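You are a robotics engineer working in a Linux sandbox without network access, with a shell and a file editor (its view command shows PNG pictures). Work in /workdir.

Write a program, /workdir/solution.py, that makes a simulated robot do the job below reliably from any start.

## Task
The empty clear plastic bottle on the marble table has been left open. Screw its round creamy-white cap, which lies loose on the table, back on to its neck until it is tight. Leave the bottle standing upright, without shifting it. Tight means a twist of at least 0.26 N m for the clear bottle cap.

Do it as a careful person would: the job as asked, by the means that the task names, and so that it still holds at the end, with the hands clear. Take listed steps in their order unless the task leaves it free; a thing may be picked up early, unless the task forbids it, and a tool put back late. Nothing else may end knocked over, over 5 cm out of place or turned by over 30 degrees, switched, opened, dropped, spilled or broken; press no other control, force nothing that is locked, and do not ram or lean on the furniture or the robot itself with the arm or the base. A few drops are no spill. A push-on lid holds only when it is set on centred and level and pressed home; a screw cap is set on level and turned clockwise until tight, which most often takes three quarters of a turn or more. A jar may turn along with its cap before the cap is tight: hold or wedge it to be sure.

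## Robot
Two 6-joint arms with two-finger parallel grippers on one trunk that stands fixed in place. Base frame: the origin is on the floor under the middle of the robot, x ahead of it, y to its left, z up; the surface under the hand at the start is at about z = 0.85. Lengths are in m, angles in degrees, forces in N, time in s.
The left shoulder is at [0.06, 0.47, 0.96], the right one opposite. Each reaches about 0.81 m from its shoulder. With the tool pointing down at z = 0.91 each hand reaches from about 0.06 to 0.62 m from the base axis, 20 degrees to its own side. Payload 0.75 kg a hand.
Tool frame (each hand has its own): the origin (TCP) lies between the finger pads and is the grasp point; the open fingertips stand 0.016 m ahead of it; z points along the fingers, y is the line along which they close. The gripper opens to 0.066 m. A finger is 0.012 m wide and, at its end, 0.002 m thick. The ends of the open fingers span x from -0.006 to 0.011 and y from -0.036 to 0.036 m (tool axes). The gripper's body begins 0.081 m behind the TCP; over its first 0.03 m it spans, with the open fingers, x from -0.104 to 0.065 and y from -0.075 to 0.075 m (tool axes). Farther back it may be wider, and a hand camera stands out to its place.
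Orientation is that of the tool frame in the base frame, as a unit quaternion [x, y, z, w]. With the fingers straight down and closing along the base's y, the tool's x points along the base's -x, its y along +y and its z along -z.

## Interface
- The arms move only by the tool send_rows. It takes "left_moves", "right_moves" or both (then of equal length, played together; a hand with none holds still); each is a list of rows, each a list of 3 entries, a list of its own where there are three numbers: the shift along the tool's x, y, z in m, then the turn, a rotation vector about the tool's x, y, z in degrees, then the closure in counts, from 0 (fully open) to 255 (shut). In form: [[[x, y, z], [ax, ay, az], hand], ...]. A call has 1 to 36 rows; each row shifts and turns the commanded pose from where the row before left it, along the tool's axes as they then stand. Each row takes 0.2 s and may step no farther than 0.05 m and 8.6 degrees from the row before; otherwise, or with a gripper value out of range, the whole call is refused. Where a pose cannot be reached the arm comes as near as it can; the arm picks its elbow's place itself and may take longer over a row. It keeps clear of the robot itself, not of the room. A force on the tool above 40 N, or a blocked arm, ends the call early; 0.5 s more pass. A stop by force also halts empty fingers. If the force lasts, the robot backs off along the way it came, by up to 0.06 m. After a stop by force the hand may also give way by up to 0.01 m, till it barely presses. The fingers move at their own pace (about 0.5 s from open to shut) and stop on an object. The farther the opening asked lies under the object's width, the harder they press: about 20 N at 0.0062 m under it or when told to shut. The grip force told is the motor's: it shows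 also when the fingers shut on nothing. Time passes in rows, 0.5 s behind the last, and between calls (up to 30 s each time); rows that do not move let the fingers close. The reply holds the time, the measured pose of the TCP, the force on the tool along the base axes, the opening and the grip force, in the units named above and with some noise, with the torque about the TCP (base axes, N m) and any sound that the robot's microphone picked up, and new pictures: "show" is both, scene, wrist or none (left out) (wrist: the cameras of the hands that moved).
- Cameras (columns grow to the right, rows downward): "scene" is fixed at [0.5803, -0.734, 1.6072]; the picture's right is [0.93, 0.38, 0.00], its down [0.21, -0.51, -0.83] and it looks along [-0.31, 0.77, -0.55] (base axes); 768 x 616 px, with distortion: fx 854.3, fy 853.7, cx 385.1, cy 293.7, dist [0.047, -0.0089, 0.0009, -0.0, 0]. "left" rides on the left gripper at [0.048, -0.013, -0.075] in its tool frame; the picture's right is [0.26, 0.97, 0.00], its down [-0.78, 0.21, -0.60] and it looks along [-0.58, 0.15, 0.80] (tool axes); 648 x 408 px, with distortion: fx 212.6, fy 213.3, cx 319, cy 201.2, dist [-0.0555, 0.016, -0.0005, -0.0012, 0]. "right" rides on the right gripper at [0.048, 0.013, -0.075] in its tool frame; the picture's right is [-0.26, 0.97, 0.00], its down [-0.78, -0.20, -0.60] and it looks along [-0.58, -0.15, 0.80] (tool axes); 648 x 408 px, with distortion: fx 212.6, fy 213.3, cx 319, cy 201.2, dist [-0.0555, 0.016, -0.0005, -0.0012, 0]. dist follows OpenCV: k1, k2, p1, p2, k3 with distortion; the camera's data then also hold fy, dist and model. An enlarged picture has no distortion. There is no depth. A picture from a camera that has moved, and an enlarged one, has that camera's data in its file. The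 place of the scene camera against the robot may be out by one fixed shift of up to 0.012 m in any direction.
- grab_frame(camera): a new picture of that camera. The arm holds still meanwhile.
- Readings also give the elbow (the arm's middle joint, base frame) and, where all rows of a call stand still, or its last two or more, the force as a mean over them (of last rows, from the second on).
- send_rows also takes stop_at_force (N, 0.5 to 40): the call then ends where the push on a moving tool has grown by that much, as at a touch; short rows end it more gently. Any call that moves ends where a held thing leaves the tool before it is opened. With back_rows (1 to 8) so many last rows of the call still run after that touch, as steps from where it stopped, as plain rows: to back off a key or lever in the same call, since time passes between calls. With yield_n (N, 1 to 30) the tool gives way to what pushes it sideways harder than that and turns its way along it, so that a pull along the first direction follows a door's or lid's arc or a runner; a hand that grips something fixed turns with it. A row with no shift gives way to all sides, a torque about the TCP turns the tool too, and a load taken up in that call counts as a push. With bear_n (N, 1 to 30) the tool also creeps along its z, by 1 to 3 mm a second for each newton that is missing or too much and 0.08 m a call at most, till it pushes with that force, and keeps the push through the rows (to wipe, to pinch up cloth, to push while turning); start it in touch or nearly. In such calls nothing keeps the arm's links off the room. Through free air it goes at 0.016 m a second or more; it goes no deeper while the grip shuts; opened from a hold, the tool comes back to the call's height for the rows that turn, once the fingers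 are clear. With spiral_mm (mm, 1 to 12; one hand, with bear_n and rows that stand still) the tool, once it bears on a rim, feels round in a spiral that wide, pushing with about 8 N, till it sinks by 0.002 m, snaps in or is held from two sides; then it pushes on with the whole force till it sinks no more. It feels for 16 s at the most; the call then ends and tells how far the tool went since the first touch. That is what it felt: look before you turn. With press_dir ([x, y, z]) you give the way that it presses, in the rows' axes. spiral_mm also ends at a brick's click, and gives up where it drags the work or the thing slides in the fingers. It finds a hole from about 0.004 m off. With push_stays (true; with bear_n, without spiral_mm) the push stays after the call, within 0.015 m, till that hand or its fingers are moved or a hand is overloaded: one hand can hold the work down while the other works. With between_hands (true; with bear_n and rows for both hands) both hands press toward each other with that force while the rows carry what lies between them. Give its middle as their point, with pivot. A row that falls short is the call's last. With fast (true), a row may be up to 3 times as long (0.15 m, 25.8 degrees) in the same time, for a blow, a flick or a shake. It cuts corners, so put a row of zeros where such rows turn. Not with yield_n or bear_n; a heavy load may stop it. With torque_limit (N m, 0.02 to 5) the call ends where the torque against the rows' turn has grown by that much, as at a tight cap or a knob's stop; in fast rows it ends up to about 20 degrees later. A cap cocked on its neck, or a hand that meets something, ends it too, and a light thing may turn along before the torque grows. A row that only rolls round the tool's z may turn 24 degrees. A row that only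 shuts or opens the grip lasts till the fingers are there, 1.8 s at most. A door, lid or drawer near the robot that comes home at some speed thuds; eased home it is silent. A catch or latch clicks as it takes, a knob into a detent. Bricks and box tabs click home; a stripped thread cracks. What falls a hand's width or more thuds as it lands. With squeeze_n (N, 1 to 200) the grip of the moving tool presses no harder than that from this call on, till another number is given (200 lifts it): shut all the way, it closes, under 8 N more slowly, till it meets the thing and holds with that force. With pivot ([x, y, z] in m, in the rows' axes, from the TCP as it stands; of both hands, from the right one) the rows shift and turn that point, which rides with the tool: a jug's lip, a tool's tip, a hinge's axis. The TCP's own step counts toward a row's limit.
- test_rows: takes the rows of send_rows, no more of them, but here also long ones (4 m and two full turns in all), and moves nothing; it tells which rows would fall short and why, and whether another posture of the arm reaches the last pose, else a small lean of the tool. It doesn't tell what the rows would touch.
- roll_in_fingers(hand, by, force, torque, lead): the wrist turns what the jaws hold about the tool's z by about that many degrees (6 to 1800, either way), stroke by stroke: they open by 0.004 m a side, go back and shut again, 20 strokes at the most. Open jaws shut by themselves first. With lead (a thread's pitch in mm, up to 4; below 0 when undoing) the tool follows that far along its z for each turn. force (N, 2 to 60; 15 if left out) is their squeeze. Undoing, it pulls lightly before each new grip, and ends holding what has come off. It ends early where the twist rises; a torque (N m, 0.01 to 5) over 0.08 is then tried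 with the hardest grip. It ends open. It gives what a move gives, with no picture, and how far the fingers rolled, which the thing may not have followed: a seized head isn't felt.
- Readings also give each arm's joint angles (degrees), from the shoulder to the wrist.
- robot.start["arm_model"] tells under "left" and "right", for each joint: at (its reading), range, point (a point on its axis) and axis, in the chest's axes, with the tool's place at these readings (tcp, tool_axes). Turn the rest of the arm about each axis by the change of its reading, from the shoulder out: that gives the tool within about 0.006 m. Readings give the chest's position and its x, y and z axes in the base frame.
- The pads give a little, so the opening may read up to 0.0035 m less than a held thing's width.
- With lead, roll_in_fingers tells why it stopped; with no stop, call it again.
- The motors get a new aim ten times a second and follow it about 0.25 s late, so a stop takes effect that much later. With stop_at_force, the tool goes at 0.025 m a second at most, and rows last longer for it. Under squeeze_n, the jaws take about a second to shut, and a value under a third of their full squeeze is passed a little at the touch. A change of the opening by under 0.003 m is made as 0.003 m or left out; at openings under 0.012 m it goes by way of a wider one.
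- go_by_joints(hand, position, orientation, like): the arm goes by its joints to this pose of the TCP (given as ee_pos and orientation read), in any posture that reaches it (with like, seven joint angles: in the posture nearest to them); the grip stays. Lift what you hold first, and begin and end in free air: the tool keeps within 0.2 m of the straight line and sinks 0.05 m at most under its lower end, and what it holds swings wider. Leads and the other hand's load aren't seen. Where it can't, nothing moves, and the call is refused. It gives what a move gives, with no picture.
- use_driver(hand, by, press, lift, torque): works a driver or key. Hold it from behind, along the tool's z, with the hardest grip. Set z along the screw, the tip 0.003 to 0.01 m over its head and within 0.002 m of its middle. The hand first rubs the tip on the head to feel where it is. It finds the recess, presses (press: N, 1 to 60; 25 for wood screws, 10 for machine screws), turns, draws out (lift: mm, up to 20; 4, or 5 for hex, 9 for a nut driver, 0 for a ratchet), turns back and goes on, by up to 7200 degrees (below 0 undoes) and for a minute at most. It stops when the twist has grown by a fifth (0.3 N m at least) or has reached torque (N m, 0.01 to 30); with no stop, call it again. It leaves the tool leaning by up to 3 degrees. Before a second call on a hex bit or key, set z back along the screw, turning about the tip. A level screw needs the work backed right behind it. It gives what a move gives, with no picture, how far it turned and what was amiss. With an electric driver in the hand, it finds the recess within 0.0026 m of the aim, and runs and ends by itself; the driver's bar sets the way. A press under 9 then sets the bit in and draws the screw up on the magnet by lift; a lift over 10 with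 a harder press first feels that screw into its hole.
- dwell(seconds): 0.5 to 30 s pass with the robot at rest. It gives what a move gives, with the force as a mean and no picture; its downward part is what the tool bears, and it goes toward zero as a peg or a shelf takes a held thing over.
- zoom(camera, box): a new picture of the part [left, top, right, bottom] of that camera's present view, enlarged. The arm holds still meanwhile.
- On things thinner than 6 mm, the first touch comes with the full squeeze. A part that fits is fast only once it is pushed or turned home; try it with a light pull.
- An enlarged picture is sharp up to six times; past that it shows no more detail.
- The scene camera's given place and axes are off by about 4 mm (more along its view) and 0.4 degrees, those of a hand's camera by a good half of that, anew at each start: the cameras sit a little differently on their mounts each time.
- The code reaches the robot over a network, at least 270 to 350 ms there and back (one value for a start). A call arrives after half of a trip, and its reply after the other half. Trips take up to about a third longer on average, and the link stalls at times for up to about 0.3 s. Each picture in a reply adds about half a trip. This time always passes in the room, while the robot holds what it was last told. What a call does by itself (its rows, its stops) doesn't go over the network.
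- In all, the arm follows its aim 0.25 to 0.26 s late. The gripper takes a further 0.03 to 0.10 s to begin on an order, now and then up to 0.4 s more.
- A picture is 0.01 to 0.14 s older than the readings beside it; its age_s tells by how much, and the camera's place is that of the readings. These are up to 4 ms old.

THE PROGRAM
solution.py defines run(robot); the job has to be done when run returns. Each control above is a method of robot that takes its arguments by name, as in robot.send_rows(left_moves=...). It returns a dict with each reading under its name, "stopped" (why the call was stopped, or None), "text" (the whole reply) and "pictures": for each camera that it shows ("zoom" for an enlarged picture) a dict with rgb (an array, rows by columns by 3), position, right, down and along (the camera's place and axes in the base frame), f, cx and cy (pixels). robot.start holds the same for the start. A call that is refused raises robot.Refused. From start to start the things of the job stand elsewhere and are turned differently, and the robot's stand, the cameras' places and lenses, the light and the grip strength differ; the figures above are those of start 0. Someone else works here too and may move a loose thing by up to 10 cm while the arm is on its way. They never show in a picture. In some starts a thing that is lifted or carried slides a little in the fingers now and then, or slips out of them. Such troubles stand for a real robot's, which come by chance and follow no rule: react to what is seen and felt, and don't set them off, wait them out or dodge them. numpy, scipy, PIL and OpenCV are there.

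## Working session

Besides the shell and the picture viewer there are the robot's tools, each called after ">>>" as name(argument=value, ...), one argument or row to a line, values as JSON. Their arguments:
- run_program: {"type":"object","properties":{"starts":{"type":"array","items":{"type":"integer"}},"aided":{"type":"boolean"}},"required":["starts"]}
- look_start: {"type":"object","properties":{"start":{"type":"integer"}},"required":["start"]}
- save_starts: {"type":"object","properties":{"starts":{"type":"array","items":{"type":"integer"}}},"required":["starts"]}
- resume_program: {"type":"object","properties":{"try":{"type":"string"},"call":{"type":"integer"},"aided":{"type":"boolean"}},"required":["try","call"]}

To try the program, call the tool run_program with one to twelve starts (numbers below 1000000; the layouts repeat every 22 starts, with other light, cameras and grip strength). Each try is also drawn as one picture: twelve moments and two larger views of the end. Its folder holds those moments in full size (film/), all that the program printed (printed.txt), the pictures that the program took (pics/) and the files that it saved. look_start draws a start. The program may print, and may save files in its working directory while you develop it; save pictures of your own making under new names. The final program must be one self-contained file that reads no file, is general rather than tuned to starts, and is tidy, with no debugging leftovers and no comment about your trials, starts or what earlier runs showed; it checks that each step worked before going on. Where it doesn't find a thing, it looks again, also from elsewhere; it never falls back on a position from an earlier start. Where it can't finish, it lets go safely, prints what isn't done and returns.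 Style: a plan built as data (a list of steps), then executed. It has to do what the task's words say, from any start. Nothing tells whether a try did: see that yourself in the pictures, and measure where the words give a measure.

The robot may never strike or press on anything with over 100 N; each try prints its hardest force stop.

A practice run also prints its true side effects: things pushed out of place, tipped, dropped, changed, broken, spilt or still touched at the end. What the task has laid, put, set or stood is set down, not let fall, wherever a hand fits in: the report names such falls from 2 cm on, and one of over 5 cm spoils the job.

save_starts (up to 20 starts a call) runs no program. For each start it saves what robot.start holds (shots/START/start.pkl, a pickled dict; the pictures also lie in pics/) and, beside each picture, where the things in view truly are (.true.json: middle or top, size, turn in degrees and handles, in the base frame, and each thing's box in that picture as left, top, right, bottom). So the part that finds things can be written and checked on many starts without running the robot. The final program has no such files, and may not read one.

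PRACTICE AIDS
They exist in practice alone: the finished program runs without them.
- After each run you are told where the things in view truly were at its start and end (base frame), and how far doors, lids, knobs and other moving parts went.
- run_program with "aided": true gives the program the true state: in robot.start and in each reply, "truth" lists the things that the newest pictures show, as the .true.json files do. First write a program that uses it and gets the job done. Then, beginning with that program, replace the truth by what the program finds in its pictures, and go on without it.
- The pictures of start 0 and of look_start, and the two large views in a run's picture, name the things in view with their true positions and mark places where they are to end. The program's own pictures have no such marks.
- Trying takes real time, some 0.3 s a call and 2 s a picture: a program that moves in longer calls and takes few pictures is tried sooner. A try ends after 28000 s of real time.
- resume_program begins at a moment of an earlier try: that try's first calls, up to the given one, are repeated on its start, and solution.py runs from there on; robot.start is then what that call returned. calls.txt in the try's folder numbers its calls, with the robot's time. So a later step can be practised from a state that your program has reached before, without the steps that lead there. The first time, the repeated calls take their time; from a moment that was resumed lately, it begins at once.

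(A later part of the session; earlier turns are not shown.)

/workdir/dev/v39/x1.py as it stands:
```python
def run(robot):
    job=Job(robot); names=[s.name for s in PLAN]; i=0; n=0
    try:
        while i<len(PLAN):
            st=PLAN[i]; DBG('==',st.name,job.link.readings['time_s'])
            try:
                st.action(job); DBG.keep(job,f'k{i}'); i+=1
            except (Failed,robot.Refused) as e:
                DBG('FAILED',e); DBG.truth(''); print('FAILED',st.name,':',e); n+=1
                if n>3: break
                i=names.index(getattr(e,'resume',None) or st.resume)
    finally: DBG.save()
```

```bash
cd /workdir; sed -n 278,304p src/p5.py; cat src/p1.py src/p4.py
```

```text
            DBG.truth('opened')  #DBG
            arm.slide(*arm.nearest(arm.pose()[0] + 0.04 * UP, axes), step=0.01)
            DBG.truth('off')  #DBG
        elif arm.closure:
            arm.grip(OPEN)
        self.carried = None

    def drag_cap(self, grasp, way):
        """Set the shut fingers on the cap and draw it along."""
        arm = self.worker
        arm.grip(SHUT, squeeze=10)
        position, axes = drag_pose(self.cap, self.bottle, grasp)
        self.travel(arm, *self.over(position, axes))
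        arm.slide(*arm.nearest(position - 0.04 * axes[:, 2], axes))
        if not self.view_cap((0.005, 0.005, 2.5)):
            raise Failed('the cap is not where it was')
        position, axes = drag_pose(self.cap, self.bottle, grasp)
        arm.go(position + 0.006 * UP, axes, step=0.008, across=0.003, along=0.003, angle=2.0)
        arm.press(seconds=2.4)
        DBG.truth('on top')  #DBG
        arm.slide(arm.pose()[0] + way, axes, step=0.005, **arm.lightly_down())
        DBG.truth('drawn')  #DBG
        arm.slide(*arm.nearest(arm.pose()[0] + 0.03 * UP, axes), step=0.01)

    def pass_cap(self, rest):
        """Pass an upended cap to the other hand, which so gets it from the top and can set it down at `rest`."""
        giver, taker, side = self.worker, self.holder, np.sign(self.worker.shoulder[1])
"""Screw the loose cap on to the clear bottle.

One hand holds the bottle by its shoulder; the other fetches the cap, sets it on the neck and
turns it tight.  Both things are found by fitting their edges in the pictures.  The bottle, seen
from above, also shows how each hand truly stands, which the motors' readings do not.
Lengths are in m and angles in degrees, unless a name or a comment says otherwise.
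"""
from collections import Counter
from contextlib import suppress
from dataclasses import dataclass
from functools import cached_property
from itertools import combinations, product
from typing import Callable

import cv2
import numpy as np
from scipy.spatial import cKDTree
from scipy.spatial.transform import Rotation

UP, FLAT = np.array([0.0, 0.0, 1.0]), np.array([1.0, 1.0, 0.0])
TABLE = 0.85

# Heights over the bottle's foot, and the cap's size.
HOLD_HEIGHT, CAP_SEAT, MOUTH = 0.085, 0.103, 0.112
CAP_HEIGHT, CAP_WIDTH = 0.016, 0.0425
CAP_MIDDLE = CAP_HEIGHT / 2

# Openings of the fingers.
OPEN, AJAR, SHUT = 0.066, 0.057, 0.0


class Failed(Exception):
    """A step did not work out. `resume` names the step to go on from, if not the usual one."""

    def __init__(self, reason, resume=None):
        super().__init__(reason)
        self.resume = resume


# ---------------------------------------------------------------- geometry

def unit(v):
    return v / np.linalg.norm(v, axis=-1, keepdims=True)


def length(v):
    return float(np.linalg.norm(v))


def turn(vector):
    """Rotation matrix of a rotation vector."""
    return Rotation.from_rotvec(vector, degrees=True).as_matrix()


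def turn_vector(matrix):
    return Rotation.from_matrix(matrix).as_rotvec(degrees=True)


def upright(axis):
    """The smallest rotation that makes an axis vertical."""
    return Rotation.align_vectors([UP], [axis])[0].as_matrix()


def tilt_of(axis):
    return float(np.degrees(np.arccos(np.clip(axis[2], -1, 1))))


def bearing(v):
    return float(np.degrees(np.arctan2(v[1], v[0])))


def direction(heading):
    return turn(heading * UP)[:, 0]


def wrap(angle):
    return (angle + 180) % 360 - 180


def hand_axes(heading, lean=0.0, roll=0.0):
    """Fingers down, then tipped forward along the heading by lean, then rolled clockwise."""
    return turn(heading * UP) @ turn([0, 180 - lean, 0]) @ turn(roll * UP)


def box_points(low, high):
    """Points that fill a box given in mm."""
    sides = [np.linspace(a, b, int(np.ceil((b - a) / 14)) + 1) for a, b in zip(low, high)]
    return np.stack(np.meshgrid(*sides), -1).reshape(-1, 3) / 1000


def gap(tree, points):
    """The least distance from some points to those of a k-d tree, up to 0.1 m."""
    return min(float(tree.query(points, distance_upper_bound=0.1)[0].min()), 0.1)


# ---------------------------------------------------------------- planning

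GRASP = np.array([0.0, 0.0, 0.012])      # the point of the tool that goes on the cap's axis to turn it,
PINCH = np.array([0.003, 0.0, 0.008])    # the one that goes to its middle to carry it,
FINGERTIP = np.array([0.004, 0.0, 0.016])  # and the one that goes on its top to draw it along
CARRY_LEANS = range(0, 31, 3)            # a hand that leans more hardly sees the neck
TABLE_LEANS = range(0, 49, 12)           # a hand that leans more has its camera near the table
MEETING = np.array([0.26, 0.0, TABLE + 0.28])  # where one hand passes the cap to the other


def grasp_pose(point, tool_point, heading, lean, floor):
    """The pose with a point of the tool on a point, raised as far as keeps the fingertips over a floor."""
    axes = hand_axes(heading, lean)
    position = point - axes @ tool_point
    lowest = min(position[2] + axes[2] @ [x, 0, 0.016] for x in (-0.001, 0.011))
    return position + max(floor - lowest, 0) * UP, axes


def pinch_pose(cap, heading, lean):
    return grasp_pose(cap.at(CAP_MIDDLE), PINCH, heading, lean, floor=cap.ground()[2] + 0.006)


def screw_pose(foot, heading, lean):
    return grasp_pose(foot, GRASP, heading, lean, floor=foot[2] + 0.0035)


def drag_pose(cap, bottle, grasp):
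    """The pose with the fingertips on the cap's top, on the side away from the bottle."""
    axes = hand_axes(grasp.heading, grasp.lean, grasp.roll)
    return cap.ground() + CAP_HEIGHT * UP + 0.007 * unit((cap.foot - bottle) * FLAT) - axes @ FINGERTIP, axes


def hold_pose(arm, bottle, standoff=0.0, height=HOLD_HEIGHT):
    """The pose of a level hand that is so far short of the bottle's axis."""
    heading = arm.heading(bottle)
    return bottle + height * UP - standoff * direction(heading), hand_axes(heading, 88)


def lookout(arm, bottle, lean):
    """Where a carried cap leaves the hand's camera a view of the bottle."""
    return bottle + (MOUTH + 0.03) * UP + (0.025 - 0.001 * lean) * direction(arm.heading(bottle))


def roll_range(arm):
    """The rolls that keep a hand's camera mount away from the other hand's side."""
    return (-165, -5) if arm.side == 'left' else (5, 165)


@dataclass(order=True)
class Grasp:
    cost: float
    heading: float
    lean: float
    roll: float = 0.0


@dataclass
class Move:
    """A way to bring the cap to a better place or lie: 'drag', 'carry', or 'pass' from hand to hand."""
    cost: float
    kind: str
    arm: Arm
    grasp: Grasp
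    result: Fit
    setting: Grasp = None


class Planner:
    """Finds grasps and strokes within the arms' reach that keep clear of the bottle, the clutter and each other."""

    def __init__(self, arms, bottle, clutter):
        self.arms, self.bottle, self.clutter = arms, bottle, clutter
        self.skin = cKDTree(bottle + BOTTLE_SKIN)
        self.strokes = {worker: self.stroke(worker, holder) for worker, holder in (arms, arms[::-1])}

    def stroke(self, worker, holder):
        """Lean, and first and last heading, of a stroke: a roll, or a leaning hand's swing round the neck."""
        position, axes = hold_pose(holder, self.bottle)
        if holder.posture_for(position, axes, margin=4) is None:
            return None
        holding = cKDTree(position + OPEN_HAND @ axes.T)
        seat, heading = self.bottle + CAP_SEAT * UP, worker.heading(self.bottle)
        away = 1 if worker.side == 'left' else -1
        swings = [(lean, *sorted((away * start, away * (start + 50)))) for lean in range(6, 50, 2) for start in (0, 10, 20)]
        for lean, first, last in [(0, *roll_range(worker)), *swings]:
            poses = [screw_pose(seat, heading - swivel, lean) for swivel in np.linspace(first, last, 9)]
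            if all(worker.reaches(at + 0.016 * UP, axes) for at, axes in poses):
                if lean == 0 or min(gap(holding, at + PALM @ axes.T) for at, axes in poses) > 0.012:
                    return lean, heading - first, heading - last
        return None

    def crowding(self, points):
        """A cost for coming near the bottle or low over clutter; infinite for touching the bottle."""
        room = gap(self.skin, points)
        low = points[points[:, 2] < TABLE + 0.07, :2]
        over_clutter = (self.clutter.query(low, distance_upper_bound=0.01)[0] < 0.01).sum()
        return np.inf if room < 0.008 else 2000 * max(0.024 - room, 0) + over_clutter / 2

    def grasp(self, arm, cap, leans):
        """The best grasp of a cap on the table, or None."""
        straight, best = arm.heading(cap.foot), None
        for plain in sorted(Grasp(lean + abs(swivel) / 8, straight + swivel, lean)
                            for swivel, lean in product(range(-160, 161, 10), leans)):
            if best and best.cost <= plain.cost:
                break
            position, axes = pinch_pose(cap, plain.heading, plain.lean)
            way_in = [position - back * axes[:, 2] for back in (0, 0.03)]
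            if all(arm.reaches(at, axes) for at in way_in):
                cost = plain.cost + self.crowding(np.vstack([at + OPEN_HAND @ axes.T for at in way_in]))
                if cost < (best.cost if best else np.inf) and arm.posture_for(position, axes) is not None:
                    best = Grasp(cost, plain.heading, plain.lean)
        return best

    def fetch(self, arm, cap):
        """The best grasp of an upright cap in which a hand can also set it on and screw it down, or None."""
        if cap.upended() or self.strokes[arm] is None:
            return None
        heading = arm.heading(self.bottle)
        leans = [lean for lean in CARRY_LEANS
                 if arm.reaches(*pinch_pose(Fit(lookout(arm, self.bottle, lean), UP), heading, lean))]
        return self.grasp(arm, cap, leans)

    def worker(self, cap):
        """The cost of the job for the hand that does it more easily, and that hand; or (inf, None)."""
        costs = [(grasp.cost + 1.5 * self.strokes[arm][0] + 10 * bool(self.strokes[arm][0]), arm)
                 for arm in self.arms if (grasp := self.fetch(arm, cap))]
        return min(costs, key=lambda pair: pair[0], default=(np.inf, None))

    def free_places(self, cap):
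        """Places on bare table, at some distance from the bottle, with the cost of the job from each."""
        places = np.array([[x, y, TABLE] for x in np.arange(0.2, 0.6, 0.02) for y in np.arange(-0.36, 0.37, 0.02)])
        room = np.minimum(self.clutter.query(places[:, :2])[0], np.linalg.norm(places - self.bottle, axis=1) - 0.06)
        chosen = []
        for place in places[np.argsort(-room)][:(room > 0.05).sum()]:
            if all(length(place - other) > 0.05 for other in chosen):
                chosen.append(place)
        costs = [self.worker(Fit(place, UP))[0] + 30 * length(place - cap.ground()) for place in chosen]
        return [(place, cost) for place, cost in zip(chosen, costs) if cost < np.inf]

    def carries(self, cap):
        """Ways to pinch the cap and set it down upright in a better place; an upended one changes hands for that."""
        places = self.free_places(cap)
        for arm, other in (self.arms, self.arms[::-1]):
            grasps = [grasp for lean in TABLE_LEANS if (grasp := self.grasp(arm, cap, [lean]))]
            for (place, worth), lean in product(places if grasps else [], TABLE_LEANS):
                setting = self.grasp(other if cap.upended() else arm, Fit(place, UP), [lean])
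                for grasp in grasps if setting else []:
                    tilt = lean if cap.upended() else lean - grasp.lean
                    if abs(tilt) < 40:
                        axis = turn(setting.heading * UP) @ turn([0, -tilt, 0]) @ UP
                        cost = grasp.cost + setting.cost / 2 + worth + 2 * abs(tilt)
                        yield Move(cost, 'pass' if cap.upended() else 'carry', arm, grasp, resting(place, axis), setting)

    def drags(self, cap):
        """Ways to draw the cap away from the bottle, with the shut fingertips on its top."""
        away = bearing(cap.foot - self.bottle)
        ends = [resting(cap.ground() + 0.06 * direction(away + swerve), cap.axis) for swerve in range(-90, 91, 15)]
        ends = [(end, min(self.worker(end)[0], 200) - 300 * length(end.foot - self.bottle))
                for end in ends if self.clutter.query(end.foot[:2])[0] > 0.035]
        for arm, swivel, lean, roll in product(self.arms, range(-60, 61, 20), range(0, 41, 5), range(-150, 151, 15)):
            grasp = Grasp(lean + abs(roll) / 20, arm.heading(cap.foot) + swivel, lean, roll)
            position, axes = drag_pose(cap, self.bottle, grasp)
            body = position + SHUT_HAND @ axes.T
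            if (arm.reaches(position + 0.02 * UP, axes) and body[:len(PALM), 2].min() > TABLE + 0.025
                    and self.crowding(body) < np.inf and arm.posture_for(position, axes, margin=25) is not None):
                for end, worth in ends:
                    way = end.foot - cap.foot
                    if arm.reaches(position + way, axes):
                        cost = 60 + grasp.cost + max(self.crowding(body + k * way) for k in (0, 0.5, 1)) + worth
                        yield Move(cost, 'drag', arm, grasp, end)

    def move(self, cap):
        """The best move of a cap that cannot be fetched as it lies, or None."""
        moves = list(self.carries(cap))
        if length(cap.ground() - self.bottle) < 0.11:
            moves += self.drags(cap)
        return min((move for move in moves if move.cost < np.inf), key=lambda move: move.cost, default=None)

    @staticmethod
    def views(arm, bottle, fingers, other_hand):
        """Two poses of a hand, far apart, that both show the bottle and the other hand's fingers."""
        obstacle, towards, views = cKDTree(other_hand), (fingers.mean(0) - bottle) * FLAT, []
        for share, height, roll in product((0, 0.3, 0.6), (0.17, 0.2), range(-165, 166, 15)):
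            position, axes = arm.pointing_at(bottle + height * UP + share * towards, roll=roll)
            if gap(obstacle, position + OPEN_HAND @ axes.T) > 0.025:
                seen = sum(arm.camera.share_seen(p, position, axes) for p in (fingers, bottle + BOTTLE_SKIN))
                views.append((seen - 3 * height, position + 0.048 * axes[:, 0], (position, axes)))
        if len(views) < 2:
            raise Failed('there is no room to look at the holding hand')
        pair = max(combinations(views, 2), key=lambda v: v[0][0] + v[1][0] + 10 * min(length(v[0][1] - v[1][1]), 0.07))
        DBG('views', [(round(v[0], 2), v[2][0] - bottle) for v in pair], length(pair[0][1] - pair[1][1]))  #DBG
        return [view[2] for view in pair]
```

```bash
cd /workdir; cat src/hook.py src/x1.py src/x5.py src/x7.py dev/mk dev/final dev/lg dev/sm.py
```

```text
import pickle as _pk, time as _time
np.set_printoptions(precision=4, suppress=True, linewidth=220)
class _Dbg:
    def __init__(s): s.f=open('log.txt','w'); s.log=[]; s.T={}; s.link=None; s.fits=[]; s.base=0
    def __call__(s,*a): print(f'[{s.base+len(s.log)-1}]',*a,file=s.f,flush=True)
    def rec(s,name,kw,r):
        for o in r.get('truth',[]) or []:
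            if 'clear' in o['name']: s.T[o['name']]=o
        keep={k:v for k,v in r.items() if k not in('truth',)}
        s.log.append(dict(name=name,kw=kw,reply=keep,truth=dict(s.T),state={k:v for k,v in s.link.readings.items() if k not in('text','truth','arm_model','pictures')}))
        ex=[l for l in r['text'].split('\n') if not l.startswith(('left_','right_','chest','time')) and 'joints allow' not in l and 'f, cx' not in l and l!='taken' and 'stopped in' not in l and 'stops so far' not in l]
        if ex or r['stopped']: s('  #',name,r['stopped'],ex)
    def tr(s):
        return ' '.join(f"{k[-3:]}{o['centre']} y{o['yaw']} t{o['tilt']}" for k,o in sorted(s.T.items()))
    def truth(s,msg): s('T',msg,s.tr())
    def fit(s,p,thing,fit,tag):
        o=s.T.get('clear bottle' if thing.name=='bottle' else 'clear bottle cap'); e=''
        if o: e=((fit.at(0.056 if thing.name=='bottle' else 0.008)-o['centre'])*1000).round(1)
        s('fit',thing.name,tag,round(fit.score,2),fit.foot,np.degrees(fit.axis[:2]).round(1),e)
        F=facing(fit.foot,fit.axis,p.eye); s.fits.append((len(s.log)-1,f'{thing.name} {fit.score:.2f}',p.pixel(fit.foot+thing.edges(F@(p.eye-fit.foot))[:,:3]@F),dict(eye=p.eye,axes=p.axes,foot=fit.foot,axis=fit.axis)))
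    def fingers(s,ps,a,A,w,sc,p,R):
        s('fingers',round(sc,2),(R.T@(a-p)*1000).round(1),turn_vector(R.T@A).round(1))
        for q in ps:
            i=[k for k,e in enumerate(s.log) if any(d is q.data for d in (e['reply'].get('pictures') or {}).values())][0]
            s.fits.append((i,f'fingers {sc:.2f}',q.pixel(a+finger_edges(A.T@(q.eye-a),w)[:,:3]@A.T),dict(eye=q.eye,axes=q.axes,p=a,R=A,w=w)))
    def save(s):
        for e in s.log:
            for d in (e['reply'].get('pictures') or {}).values():
                if 'rgb' in d: d['jpg']=cv2.imencode('.jpg',d.pop('rgb'),[cv2.IMWRITE_JPEG_QUALITY,97])[1]
        _pk.dump(s.log,open('log.pkl','wb')); _pk.dump(s.fits,open('fits.pkl','wb'))
    def keep(s,job,name):
        d=dict(job={k:v for k,v in job.__dict__.items() if k not in('link','arms','scene','worker','holder','table')},bare=job.table.bare,worker=job.worker.side,T=s.T,call=s.base+len(s.log)-1,readings={k:v for k,v in job.link.readings.items() if k!='pictures'},
               arms=[({k:v for k,v in a.__dict__.items() if k not in('link','camera')},a.camera.shift) for a in job.arms])
        d['job']={k:(('Fit',v.foot,v.axis) if isinstance(v,Fit) else v) for k,v in d['job'].items()}
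        _pk.dump(d,open(name+'.pkl','wb')); s('KEEP',name)
    def restore(s,robot,path=None):
        if path is None:
            import glob
            def miss(p):
                r=_pk.load(open(p,'rb'))['readings']; return sum(np.abs(np.array(r[k])-robot.start[k]).sum() for k in('left_joint angles','right_joint angles','time_s'))
            path=min([p for p in glob.glob('/workdir/runs/*/k*.pkl') if p.split('/')[3]>'032'],key=miss); print(path,miss(path))
        d=_pk.load(open(path,'rb')); job=Job(robot); s.base=d['call']; s.T={**d['T'],**s.T}; job.link.readings={**d['readings'],**job.link.readings}
        job.__dict__.update({k:(Fit(*v[1:]) if isinstance(v,tuple) and v and isinstance(v[0],str) else v) for k,v in d['job'].items()})
        for a,(x,sh) in zip(job.arms,d['arms']): a.__dict__.update(x); a.camera.shift=sh
        job.table.bare=d['bare']
        job.worker,job.holder=job.arms if d['worker']=='left' else job.arms[::-1]
        return job
DBG=_Dbg()
_init,_call=Link.__init__,Link.call
def _i(s,robot): _init(s,robot); DBG.link=s; DBG.rec('start',{},{**robot.start,'pictures':{}})
def _c(s,control,**kw): r=_call(s,control,**kw); DBG.rec(control,kw,r); return r
Link.__init__,Link.call=_i,_c
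_run=run
def run(robot):
    try: _run(robot)
    finally: DBG.save()
_run=run
TARGETS={(0.412,-0.172):(0.415,-0.226),(0.354,-0.072):(0.425,-0.102),(0.372,0.06):(0.4497,0.0899),(0.402,-0.127):(0.4528,-0.0762),
         (0.425,-0.131):(0.4376,-0.071),(0.357,0.051):(0.42,0.0825),(0.395,0.004):(0.42,0.0),(0.365,0.073):(0.4286,0.1302)}
def run(robot):
    job=Job(robot)
    try:
        b0=[o for o in robot.start['truth'] if o['name']=='clear bottle'][0]['centre'][:2]
        to=np.r_[TARGETS[min(TARGETS,key=lambda k:length(np.array(k)-b0))],TABLE]
        for k in range(4):
            try:
                job.clear_view(); job.find_things(); job.work_with(job.nearer_arm((to+job.bottle)/2)); job.survey_bottle(); job.measure_neck(); break
            except Failed as e: DBG('prelude',e)
        arm=job.worker; b=job.bottle.copy(); to=to+b-np.r_[DBG.T['clear bottle']['centre'][:2],TABLE]
        far=max((b,to),key=lambda p:length(p-arm.shoulder)); A=arm.pointing_at(far+.13*UP)[1]
        p=b+0.10*UP; arm.slide(p+.03*UP,A); arm.go(p,A,step=.01,across=.002); arm.grip(SHUT,15)
        arm.slide(p+.025*UP,A); p=to+0.10*UP; arm.slide(p+.025*UP,A,step=.015); arm.go(p+.004*UP,A,step=.005,across=.002); arm.press(2); arm.grip(OPEN); arm.slide(*arm.nearest(p+.05*UP,A))
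        job.clear_view(); DBG.truth('prepared')
        robot.start={**job.link.readings}
        _run(robot)
    finally: DBG.save()
def _truth(name):
    return np.array(DBG.T[name]['centre'])
def loop(job,i=0,stop=99):
    names=[s.name for s in PLAN]; n=0
    while i<min(len(PLAN),stop):
        st=PLAN[i]; DBG('==',st.name,job.link.readings['time_s'])
        try:
            st.action(job); DBG.keep(job,f'k{i}'); i+=1
        except Failed as e:
            DBG('FAILED',e); DBG.truth(''); print('FAILED',st.name,':',e); n+=1
            if n>4: break
            i=names.index(e.resume or st.resume)
def run(robot):
    job=Job(robot)
    try: loop(job,0,3)
    finally: DBG.save()
#!/bin/bash
cd /workdir; cat src/p1.py src/p2.py src/p3.py src/p4.py src/p5.py src/hook.py src/${1}.py > solution.py; python -c "import ast;ast.parse(open('solution.py').read())" && wc -l solution.py
#!/bin/bash
cd /workdir; cat src/p1.py src/p2.py src/p3.py src/p4.py src/p5.py | grep -v '#DBG$' > solution.py
python - <<'P'
import ast,re
s=open('solution.py').read(); t=ast.parse(s); assert 'DBG' not in s
names=set()
for n in ast.walk(t):
    if isinstance(n,(ast.FunctionDef,ast.ClassDef)): names.add(n.name)
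    if isinstance(n,ast.Name) and isinstance(n.ctx,ast.Store): names.add(n.id)
    if isinstance(n,ast.Attribute) and isinstance(n.ctx,ast.Store): names.add(n.attr)
    if isinstance(n,ast.alias): names.add(n.asname or n.name)
print('once:',[n for n in names if len(re.findall(r'\b'+n+r'\b',s))<2])
for f in ast.walk(t):
    if isinstance(f,ast.FunctionDef):
        st={n.id for n in ast.walk(f) if isinstance(n,ast.Name) and isinstance(n.ctx,ast.Store)}|{a.arg for a in f.args.args}
        ld={n.id for n in ast.walk(f) if isinstance(n,ast.Name) and isinstance(n.ctx,ast.Load)}
        if st-ld-{'_','self'}: print('unused',f.name,st-ld-{'_','self'})
print(len(s.split('\n')),'lines; longest',max(map(len,s.split('\n'))))
P
#!/bin/bash
cd /workdir; d=runs/$1; [ -d $d ] || d=$(ls -d runs/${1}* | tail -1); echo $d; cat $d/log.txt | sed 's/  */ /g; s/, {}//g'
import sys,glob,re,pickle,numpy as np
for d in sorted(glob.glob(f'/workdir/runs/{sys.argv[1]}*'),key=lambda d:int(d.split('start')[1])):
    try: T=open(d+'/log.txt').read().split('\n')
    except Exception: continue
    def tr(l):
        m=re.search(r'tle\[(.*?)\] y(\S+) t(\d+) cap\[(.*?)\] y(\S+) t(\d+)',l)
        return (np.array(eval(m[1])),float(m[2]),int(m[3]),np.array(eval(m[4])),float(m[5]),int(m[6])) if m else None
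    o=[d.split('/')[-1]]; b0=None; y0=None; tw=[]
    for l in T:
        t=tr(l); w=l.split()
        if ' fingers ' in l: o.append('F'+w[2])
        if 'T before grip' in l and t: b0=t[0]
        if 'light grip' in l: o.append(f'w{float(w[4])*1000:.0f}')
        if ' grasp ' in l: o.append('g'+','.join(re.findall(r'-?\d+',l.split('grasp')[1].replace('. ',' ').replace('.]',']'))[:1]+re.findall(r'(\d+)\. ?\]',l)))
        if 'T set down' in l: o.append('SETDOWN')
        if ' travel ' in l and w[3]!='0': o.append('^'+w[3])
        if 'T miss' in l and t: m=np.array(l.split('miss [')[1].split(']')[0].split(),float); o.append(f'({np.hypot(*m[:2]):.1f},{m[2]:.0f})'); piv=l.split('piv')[1].split()[0]
        if l.endswith('] down'): o.append('v')
        if l.endswith('] spiral'): o.append('@')
        if 'left the tool' in l: o.append('!!LEFT'+w[0])
        if 'T hover' in l and t: o.append('hov'+str(((t[3]-t[0]-[0,0,.068])*1000).round().astype(int).tolist()).replace(' ','')+f't{t[5]}')
        if 0 and 'T down' in l or 0 and 'T spiral' in l: o.append(f'{w[2][0]}{float(w[3])*1000:.0f}'+(f'/{(t[3][2]-t[0][2])*1000+48:.0f}t{t[5]}' if t else ''))
        if 'T released' in l and t: y0=t[4]-t[1]; o.append(f'rel t{t[5]} p{piv}')
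        if ' stroke ' in l: o.append('lean'+w[2])
        if 'T turned' in l: tw.append((w[3],w[7]))
        if 'FAILED' in l: o.append('!!'+l.split('FAILED')[1][:45]+'|')
        if 'passed its limit' in l: o.append('!!FORCE'+w[0])
        if 'out of reach' in l: o.append('!!REACH'+w[0])
        if 'T worker up' in l and t and b0 is not None: o.append(f'sh{np.linalg.norm(t[0]-b0)*1000:.0f}')
        if 'T end' in l:
            o.append(f'turned {tw[-1][0] if tw else None} tw {[x[1] for x in tw[-3:]]}'.replace("'",''))
            if t and y0 is not None: o.append(f'true {(y0-t[4]+t[1])%360:.0f} z{t[3][2]} t{t[2]} sh{np.linalg.norm(t[0]-b0)*1000:.0f}')
    print(' '.join(o))
```

```bash
cd /workdir; dev/lg 048_start6 | grep -n -A200 'screw the cap' | cut -c1-220 | head -190
```

```text
214:[241] == screw the cap tight 323.6
215-[243] stroke 10 -63.95170875690085 -113.95170875690084
216-[246] fit cap left 0.68 [0.4548 0.0946 0.9522] [ 0.6 -0.8] [0.9 2.5 0.2]
217-[247] settle left [-0.9 -1.2 -7.6] [-0.4 -0.8 -0.2] [ 0.8 -3.1 -1.5 0.3 0.8 0. ]
218-[248] settle left [ 0. -0.5 -0.6] [-0. -0.3 -0.4] [ 0.8 -3.4 -1.3 0.3 0.5 0.4]
219-[248] T before regrip tle[0.454, 0.092, 0.906] y-42.0 t0 cap[0.454, 0.092, 0.96] y-71.0 t0
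220-[250] T turned 23 torque 0.07 twist 0.00 holder 0.04 tle[0.455, 0.092, 0.906] y-42.0 t0 cap[0.454, 0.091, 0.96] y-94.0 t0
221-[251] T turned 48 torque 0.12 twist 0.02 holder -0.08 tle[0.455, 0.091, 0.906] y-42.0 t0 cap[0.455, 0.091, 0.959] y-118.0 t0
222-[256] fit cap left 0.69 [0.4554 0.094 0.9514] [-0.4 -1. ] [ 0.4 2.9 -0.6]
223-[257] settle left [ 1.6 -0.3 3.2] [0.2 0.3 0. ] [ 0.9 -5.3 -2.4 0.3 1.5 0.6]
224-[258] settle left [-0.4 0.3 -1.7] [0.2 0. 0.1] [ 0.9 -5.3 -2.9 0.4 2. 0.4]
225-[259] settle left [0.9 1. 2.9] [-0.1 0.1 -0.3] [ 0.8 -5.3 -2.4 0.3 1.5 0.6]
226-[260] settle left [ 0.1 -0.2 -0.8] [0.1 0.2 0. ] [ 0.8 -5.3 -2.8 0.3 2. 0.6]
227-[260] T before regrip tle[0.455, 0.091, 0.906] y-42.0 t0 cap[0.455, 0.091, 0.96] y-117.0 t0
228-[262] T turned 71 torque 0.06 twist -0.01 holder 0.06 tle[0.454, 0.092, 0.906] y-42.0 t0 cap[0.454, 0.092, 0.959] y-141.0 t0
229-[263] T turned 95 torque 0.16 twist 0.07 holder 0.0 tle[0.455, 0.091, 0.906] y-42.0 t0 cap[0.455, 0.091, 0.959] y-164.0 t0
230-[268] fit cap left 0.66 [0.4555 0.0942 0.9507] [-0.9 -1.3] [ 0.4 3. -0.3]
231-[269] settle left [0. 0.2 2. ] [0. 0.4 0.3] [ 1.2 -8. -3. -0. 2.1 1.6]
232-[270] settle left [ 1.4 -0.2 5.9] [0.3 0.5 0.1] [ 1.2 -7.9 -2.7 0. 1.9 1.5]
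233-[271] settle left [0.7 1.1 2.1] [ 0.1 0.4 -0.3] [ 1.1 -7.6 -2.9 0. 2.1 1.6]
234-[272] settle left [-0.9 0.4 -1. ] [-0. -0.1 0.1] [ 1.1 -7.1 -3.1 0. 2.2 1.6]
235-[273] settle left [0.5 0.4 0.4] [-0.1 0.2 0.2] [ 1.1 -7.1 -2.4 0. 2. 1.4]
236-[273] T before regrip tle[0.455, 0.091, 0.906] y-42.0 t0 cap[0.455, 0.091, 0.959] y-164.0 t0
237-[275] T turned 118 torque 0.13 twist 0.01 holder 0.02 tle[0.454, 0.092, 0.906] y-42.0 t0 cap[0.454, 0.092, 0.959] y172.0 t0
238-[276] T turned 142 torque 0.19 twist 0.06 holder -0.04 tle[0.454, 0.091, 0.906] y-42.0 t0 cap[0.454, 0.091, 0.958] y148.0 t0
239-[281] fit cap left 0.67 [0.4548 0.0944 0.9503] [-1.1 -1.1] [ 0.6 2.3 -0.8]
240-[282] settle left [ 1.1 -0.1 0.9] [0. 0. 0.] [ 1.5 -10.4 -3.8 -0.8 3. 2.1]
241-[283] settle left [ 0.2 -0.1 -1.8] [ 0.1 -0.2 0.1] [ 1.5 -10.4 -4.7 -0.8 4. 2.1]
242-[284] settle left [-0.8 0.7 2. ] [ 0.1 -0.2 0.1] [ 1.5 -10.1 -4.7 -0.7 3.5 2. ]
243-[285] settle left [0.9 0.7 2.4] [ 0.2 0.3 -0.4] [ 1.4 -10.1 -4.7 -0.6 3.5 2.2]
244-[286] settle left [0.9 0.9 2.6] [-0.1 0.3 0.2] [ 1.3 -10. -4.7 -0.8 3.5 2. ]
245-[287] settle left [0.5 0.6 2.3] [-0. 0.2 0.2] [ 1.3 -9.8 -4.7 -0.8 3.5 1.8]
246-[288] settle left [ 0. -0.7 -0.6] [-0. 0. -0.2] [ 1.3 -9.5 -4.7 -0.8 3.5 2.1]
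247-[288] T before regrip tle[0.454, 0.092, 0.906] y-42.0 t0 cap[0.454, 0.092, 0.959] y149.0 t0
248-[290] T turned 166 torque 0.21 twist 0.08 holder 0.02 tle[0.454, 0.092, 0.906] y-42.0 t0 cap[0.454, 0.092, 0.958] y125.0 t0
249-[291] T turned 190 torque 0.17 twist 0.02 holder 0.0 tle[0.456, 0.091, 0.906] y-42.0 t0 cap[0.456, 0.09, 0.958] y101.0 t0
250-[296] fit cap left 0.67 [0.456 0.0936 0.9498] [-0.4 -1. ] [-0.1 2.4 -0.2]
251-[297] settle left [ 0.6 -0.4 1. ] [-0.1 -0. 0.2] [ 1.9 -12.6 -4.3 -1.1 3.7 2.4]
252-[298] settle left [1.1 0.8 0.8] [ 0.2 -0. -0.3] [ 1.7 -12.6 -5. -1.1 4.4 2.4]
253-[299] settle left [0.4 1.3 1.2] [ 0. -0.2 -0.2] [ 1.6 -12.6 -5. -1.1 4.4 2.5]
254-[300] settle left [-0.2 -0.4 1.6] [ 0.1 -0.3 0.1] [ 1.6 -12.6 -4.3 -1.1 3.8 2.5]
255-[301] settle left [-0.4 0.6 -1.8] [-0.4 -0. 0.2] [ 1.7 -12.6 -4.6 -1.5 3.9 2.5]
256-[302] settle left [ 0.2 -1.6 3.3] [ 0.3 0.3 -0. ] [ 1.8 -12.3 -4.6 -1.3 3.9 2.5]
257-[303] settle left [0.1 0.5 4. ] [0.2 0. 0.1] [ 1.8 -12.3 -3.9 -1.2 3.6 2.3]
258-[304] settle left [-1.5 1.4 -2.6] [-0.2 -0. -0.1] [ 1.7 -12.2 -4.9 -1.2 4.2 2.4]
259-[305] T before regrip tle[0.455, 0.091, 0.906] y-42.0 t0 cap[0.455, 0.091, 0.958] y101.0 t0
260-[307] # send_rows stopped in row 4 (left hand): the torque grew by the amount asked; the commanded pose is now the measured one []
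261-[307] T turned 202 torque -0.35 twist -0.48 holder 0.36 tle[0.455, 0.091, 0.906] y-43.0 t0 cap[0.455, 0.091, 0.958] y89.0 t0
262-[308] # send_rows stopped in row 3 (left hand): the torque grew by the amount asked; the commanded pose is now the measured one []
263-[308] T turned 218 torque -0.18 twist -0.31 holder 0.19 tle[0.455, 0.092, 0.906] y-43.0 t0 cap[0.454, 0.092, 0.958] y75.0 t0
264-[309] # send_rows stopped in row 3 (left hand): the torque grew by the amount asked; the commanded pose is now the measured one []
265-[309] T turned 222 torque -0.12 twist -0.24 holder 0.1 tle[0.455, 0.091, 0.906] y-43.0 t0 cap[0.455, 0.091, 0.958] y80.0 t0
266-[310] # send_rows stopped in row 4 (left hand): the torque grew by the amount asked; the commanded pose is now the measured one []
267-[310] T turned 229 torque -0.14 twist -0.23 holder 0.15 tle[0.455, 0.091, 0.906] y-43.0 t0 cap[0.455, 0.091, 0.958] y77.0 t0
268-[311] T turned 231 torque 0.27 twist 0.17 holder -0.2 tle[0.455, 0.092, 0.906] y-43.0 t0 cap[0.454, 0.092, 0.958] y75.0 t0
269-[312] T turned 234 torque 0.59 twist 0.49 holder -0.41 tle[0.455, 0.091, 0.906] y-43.0 t0 cap[0.455, 0.091, 0.958] y73.0 t0
270-[314] KEEP k10
271-[314] == let go 429.1
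272-[316] T worker up tle[0.455, 0.091, 0.906] y-43.0 t0 cap[0.455, 0.092, 0.958] y73.0 t0
273-[321] T holder open [0.4526 0.0883 0.94 ] [ 2.7 4.8 -0.6] tle[0.454, 0.091, 0.906] y-43.0 t0 cap[0.454, 0.091, 0.958] y73.0 t0
274-[322] settle right [-11.4 -0.9 0.2] [ 0.1 -1. 0.3] [-0.9 -1.7 0.9 -1.5 -2.8 1.4]
275-[323] settle right [0.2 0.6 0.9] [-0. 2.3 -0.3] [-0.9 -1.7 0.9 -1.8 -2.6 1.3]
276-[323] T holder up [0.4539 0.0878 0.9556] [ 4.3 6.3 -2.1] tle[0.454, 0.091, 0.906] y-43.0 t0 cap[0.454, 0.091, 0.958] y73.0 t0
277-[325] T holder out tle[0.454, 0.091, 0.906] y-43.0 t0 cap[0.454, 0.091, 0.958] y73.0 t0
278-[325] KEEP k11
279-[325] == check the result 446.1
280-[327] fit cap left 0.64 [0.4542 0.0928 0.9487] [-0.6 -0.9] [ 0.1 1.7 -1.3]
281-[327] KEEP k12
282-[327] == withdraw the hands 446.1
283-[328] travel left 0 [0.084 0.084 0.1 ]
284-[330] travel right 0 [0.1 0.1 0.1]
285-[331] by joints [ 43.5827 -19.1856 98.3507 3.5098 98.6042 -2.7818] [ 43.8382 -17.8959 99.0323 3.2411 98.3082 -2.657 ] 457.0
286-[331] T end tle[0.454, 0.091, 0.906] y-43.0 t0 cap[0.454, 0.091, 0.958] y73.0 t0
287-[331] KEEP k13
```

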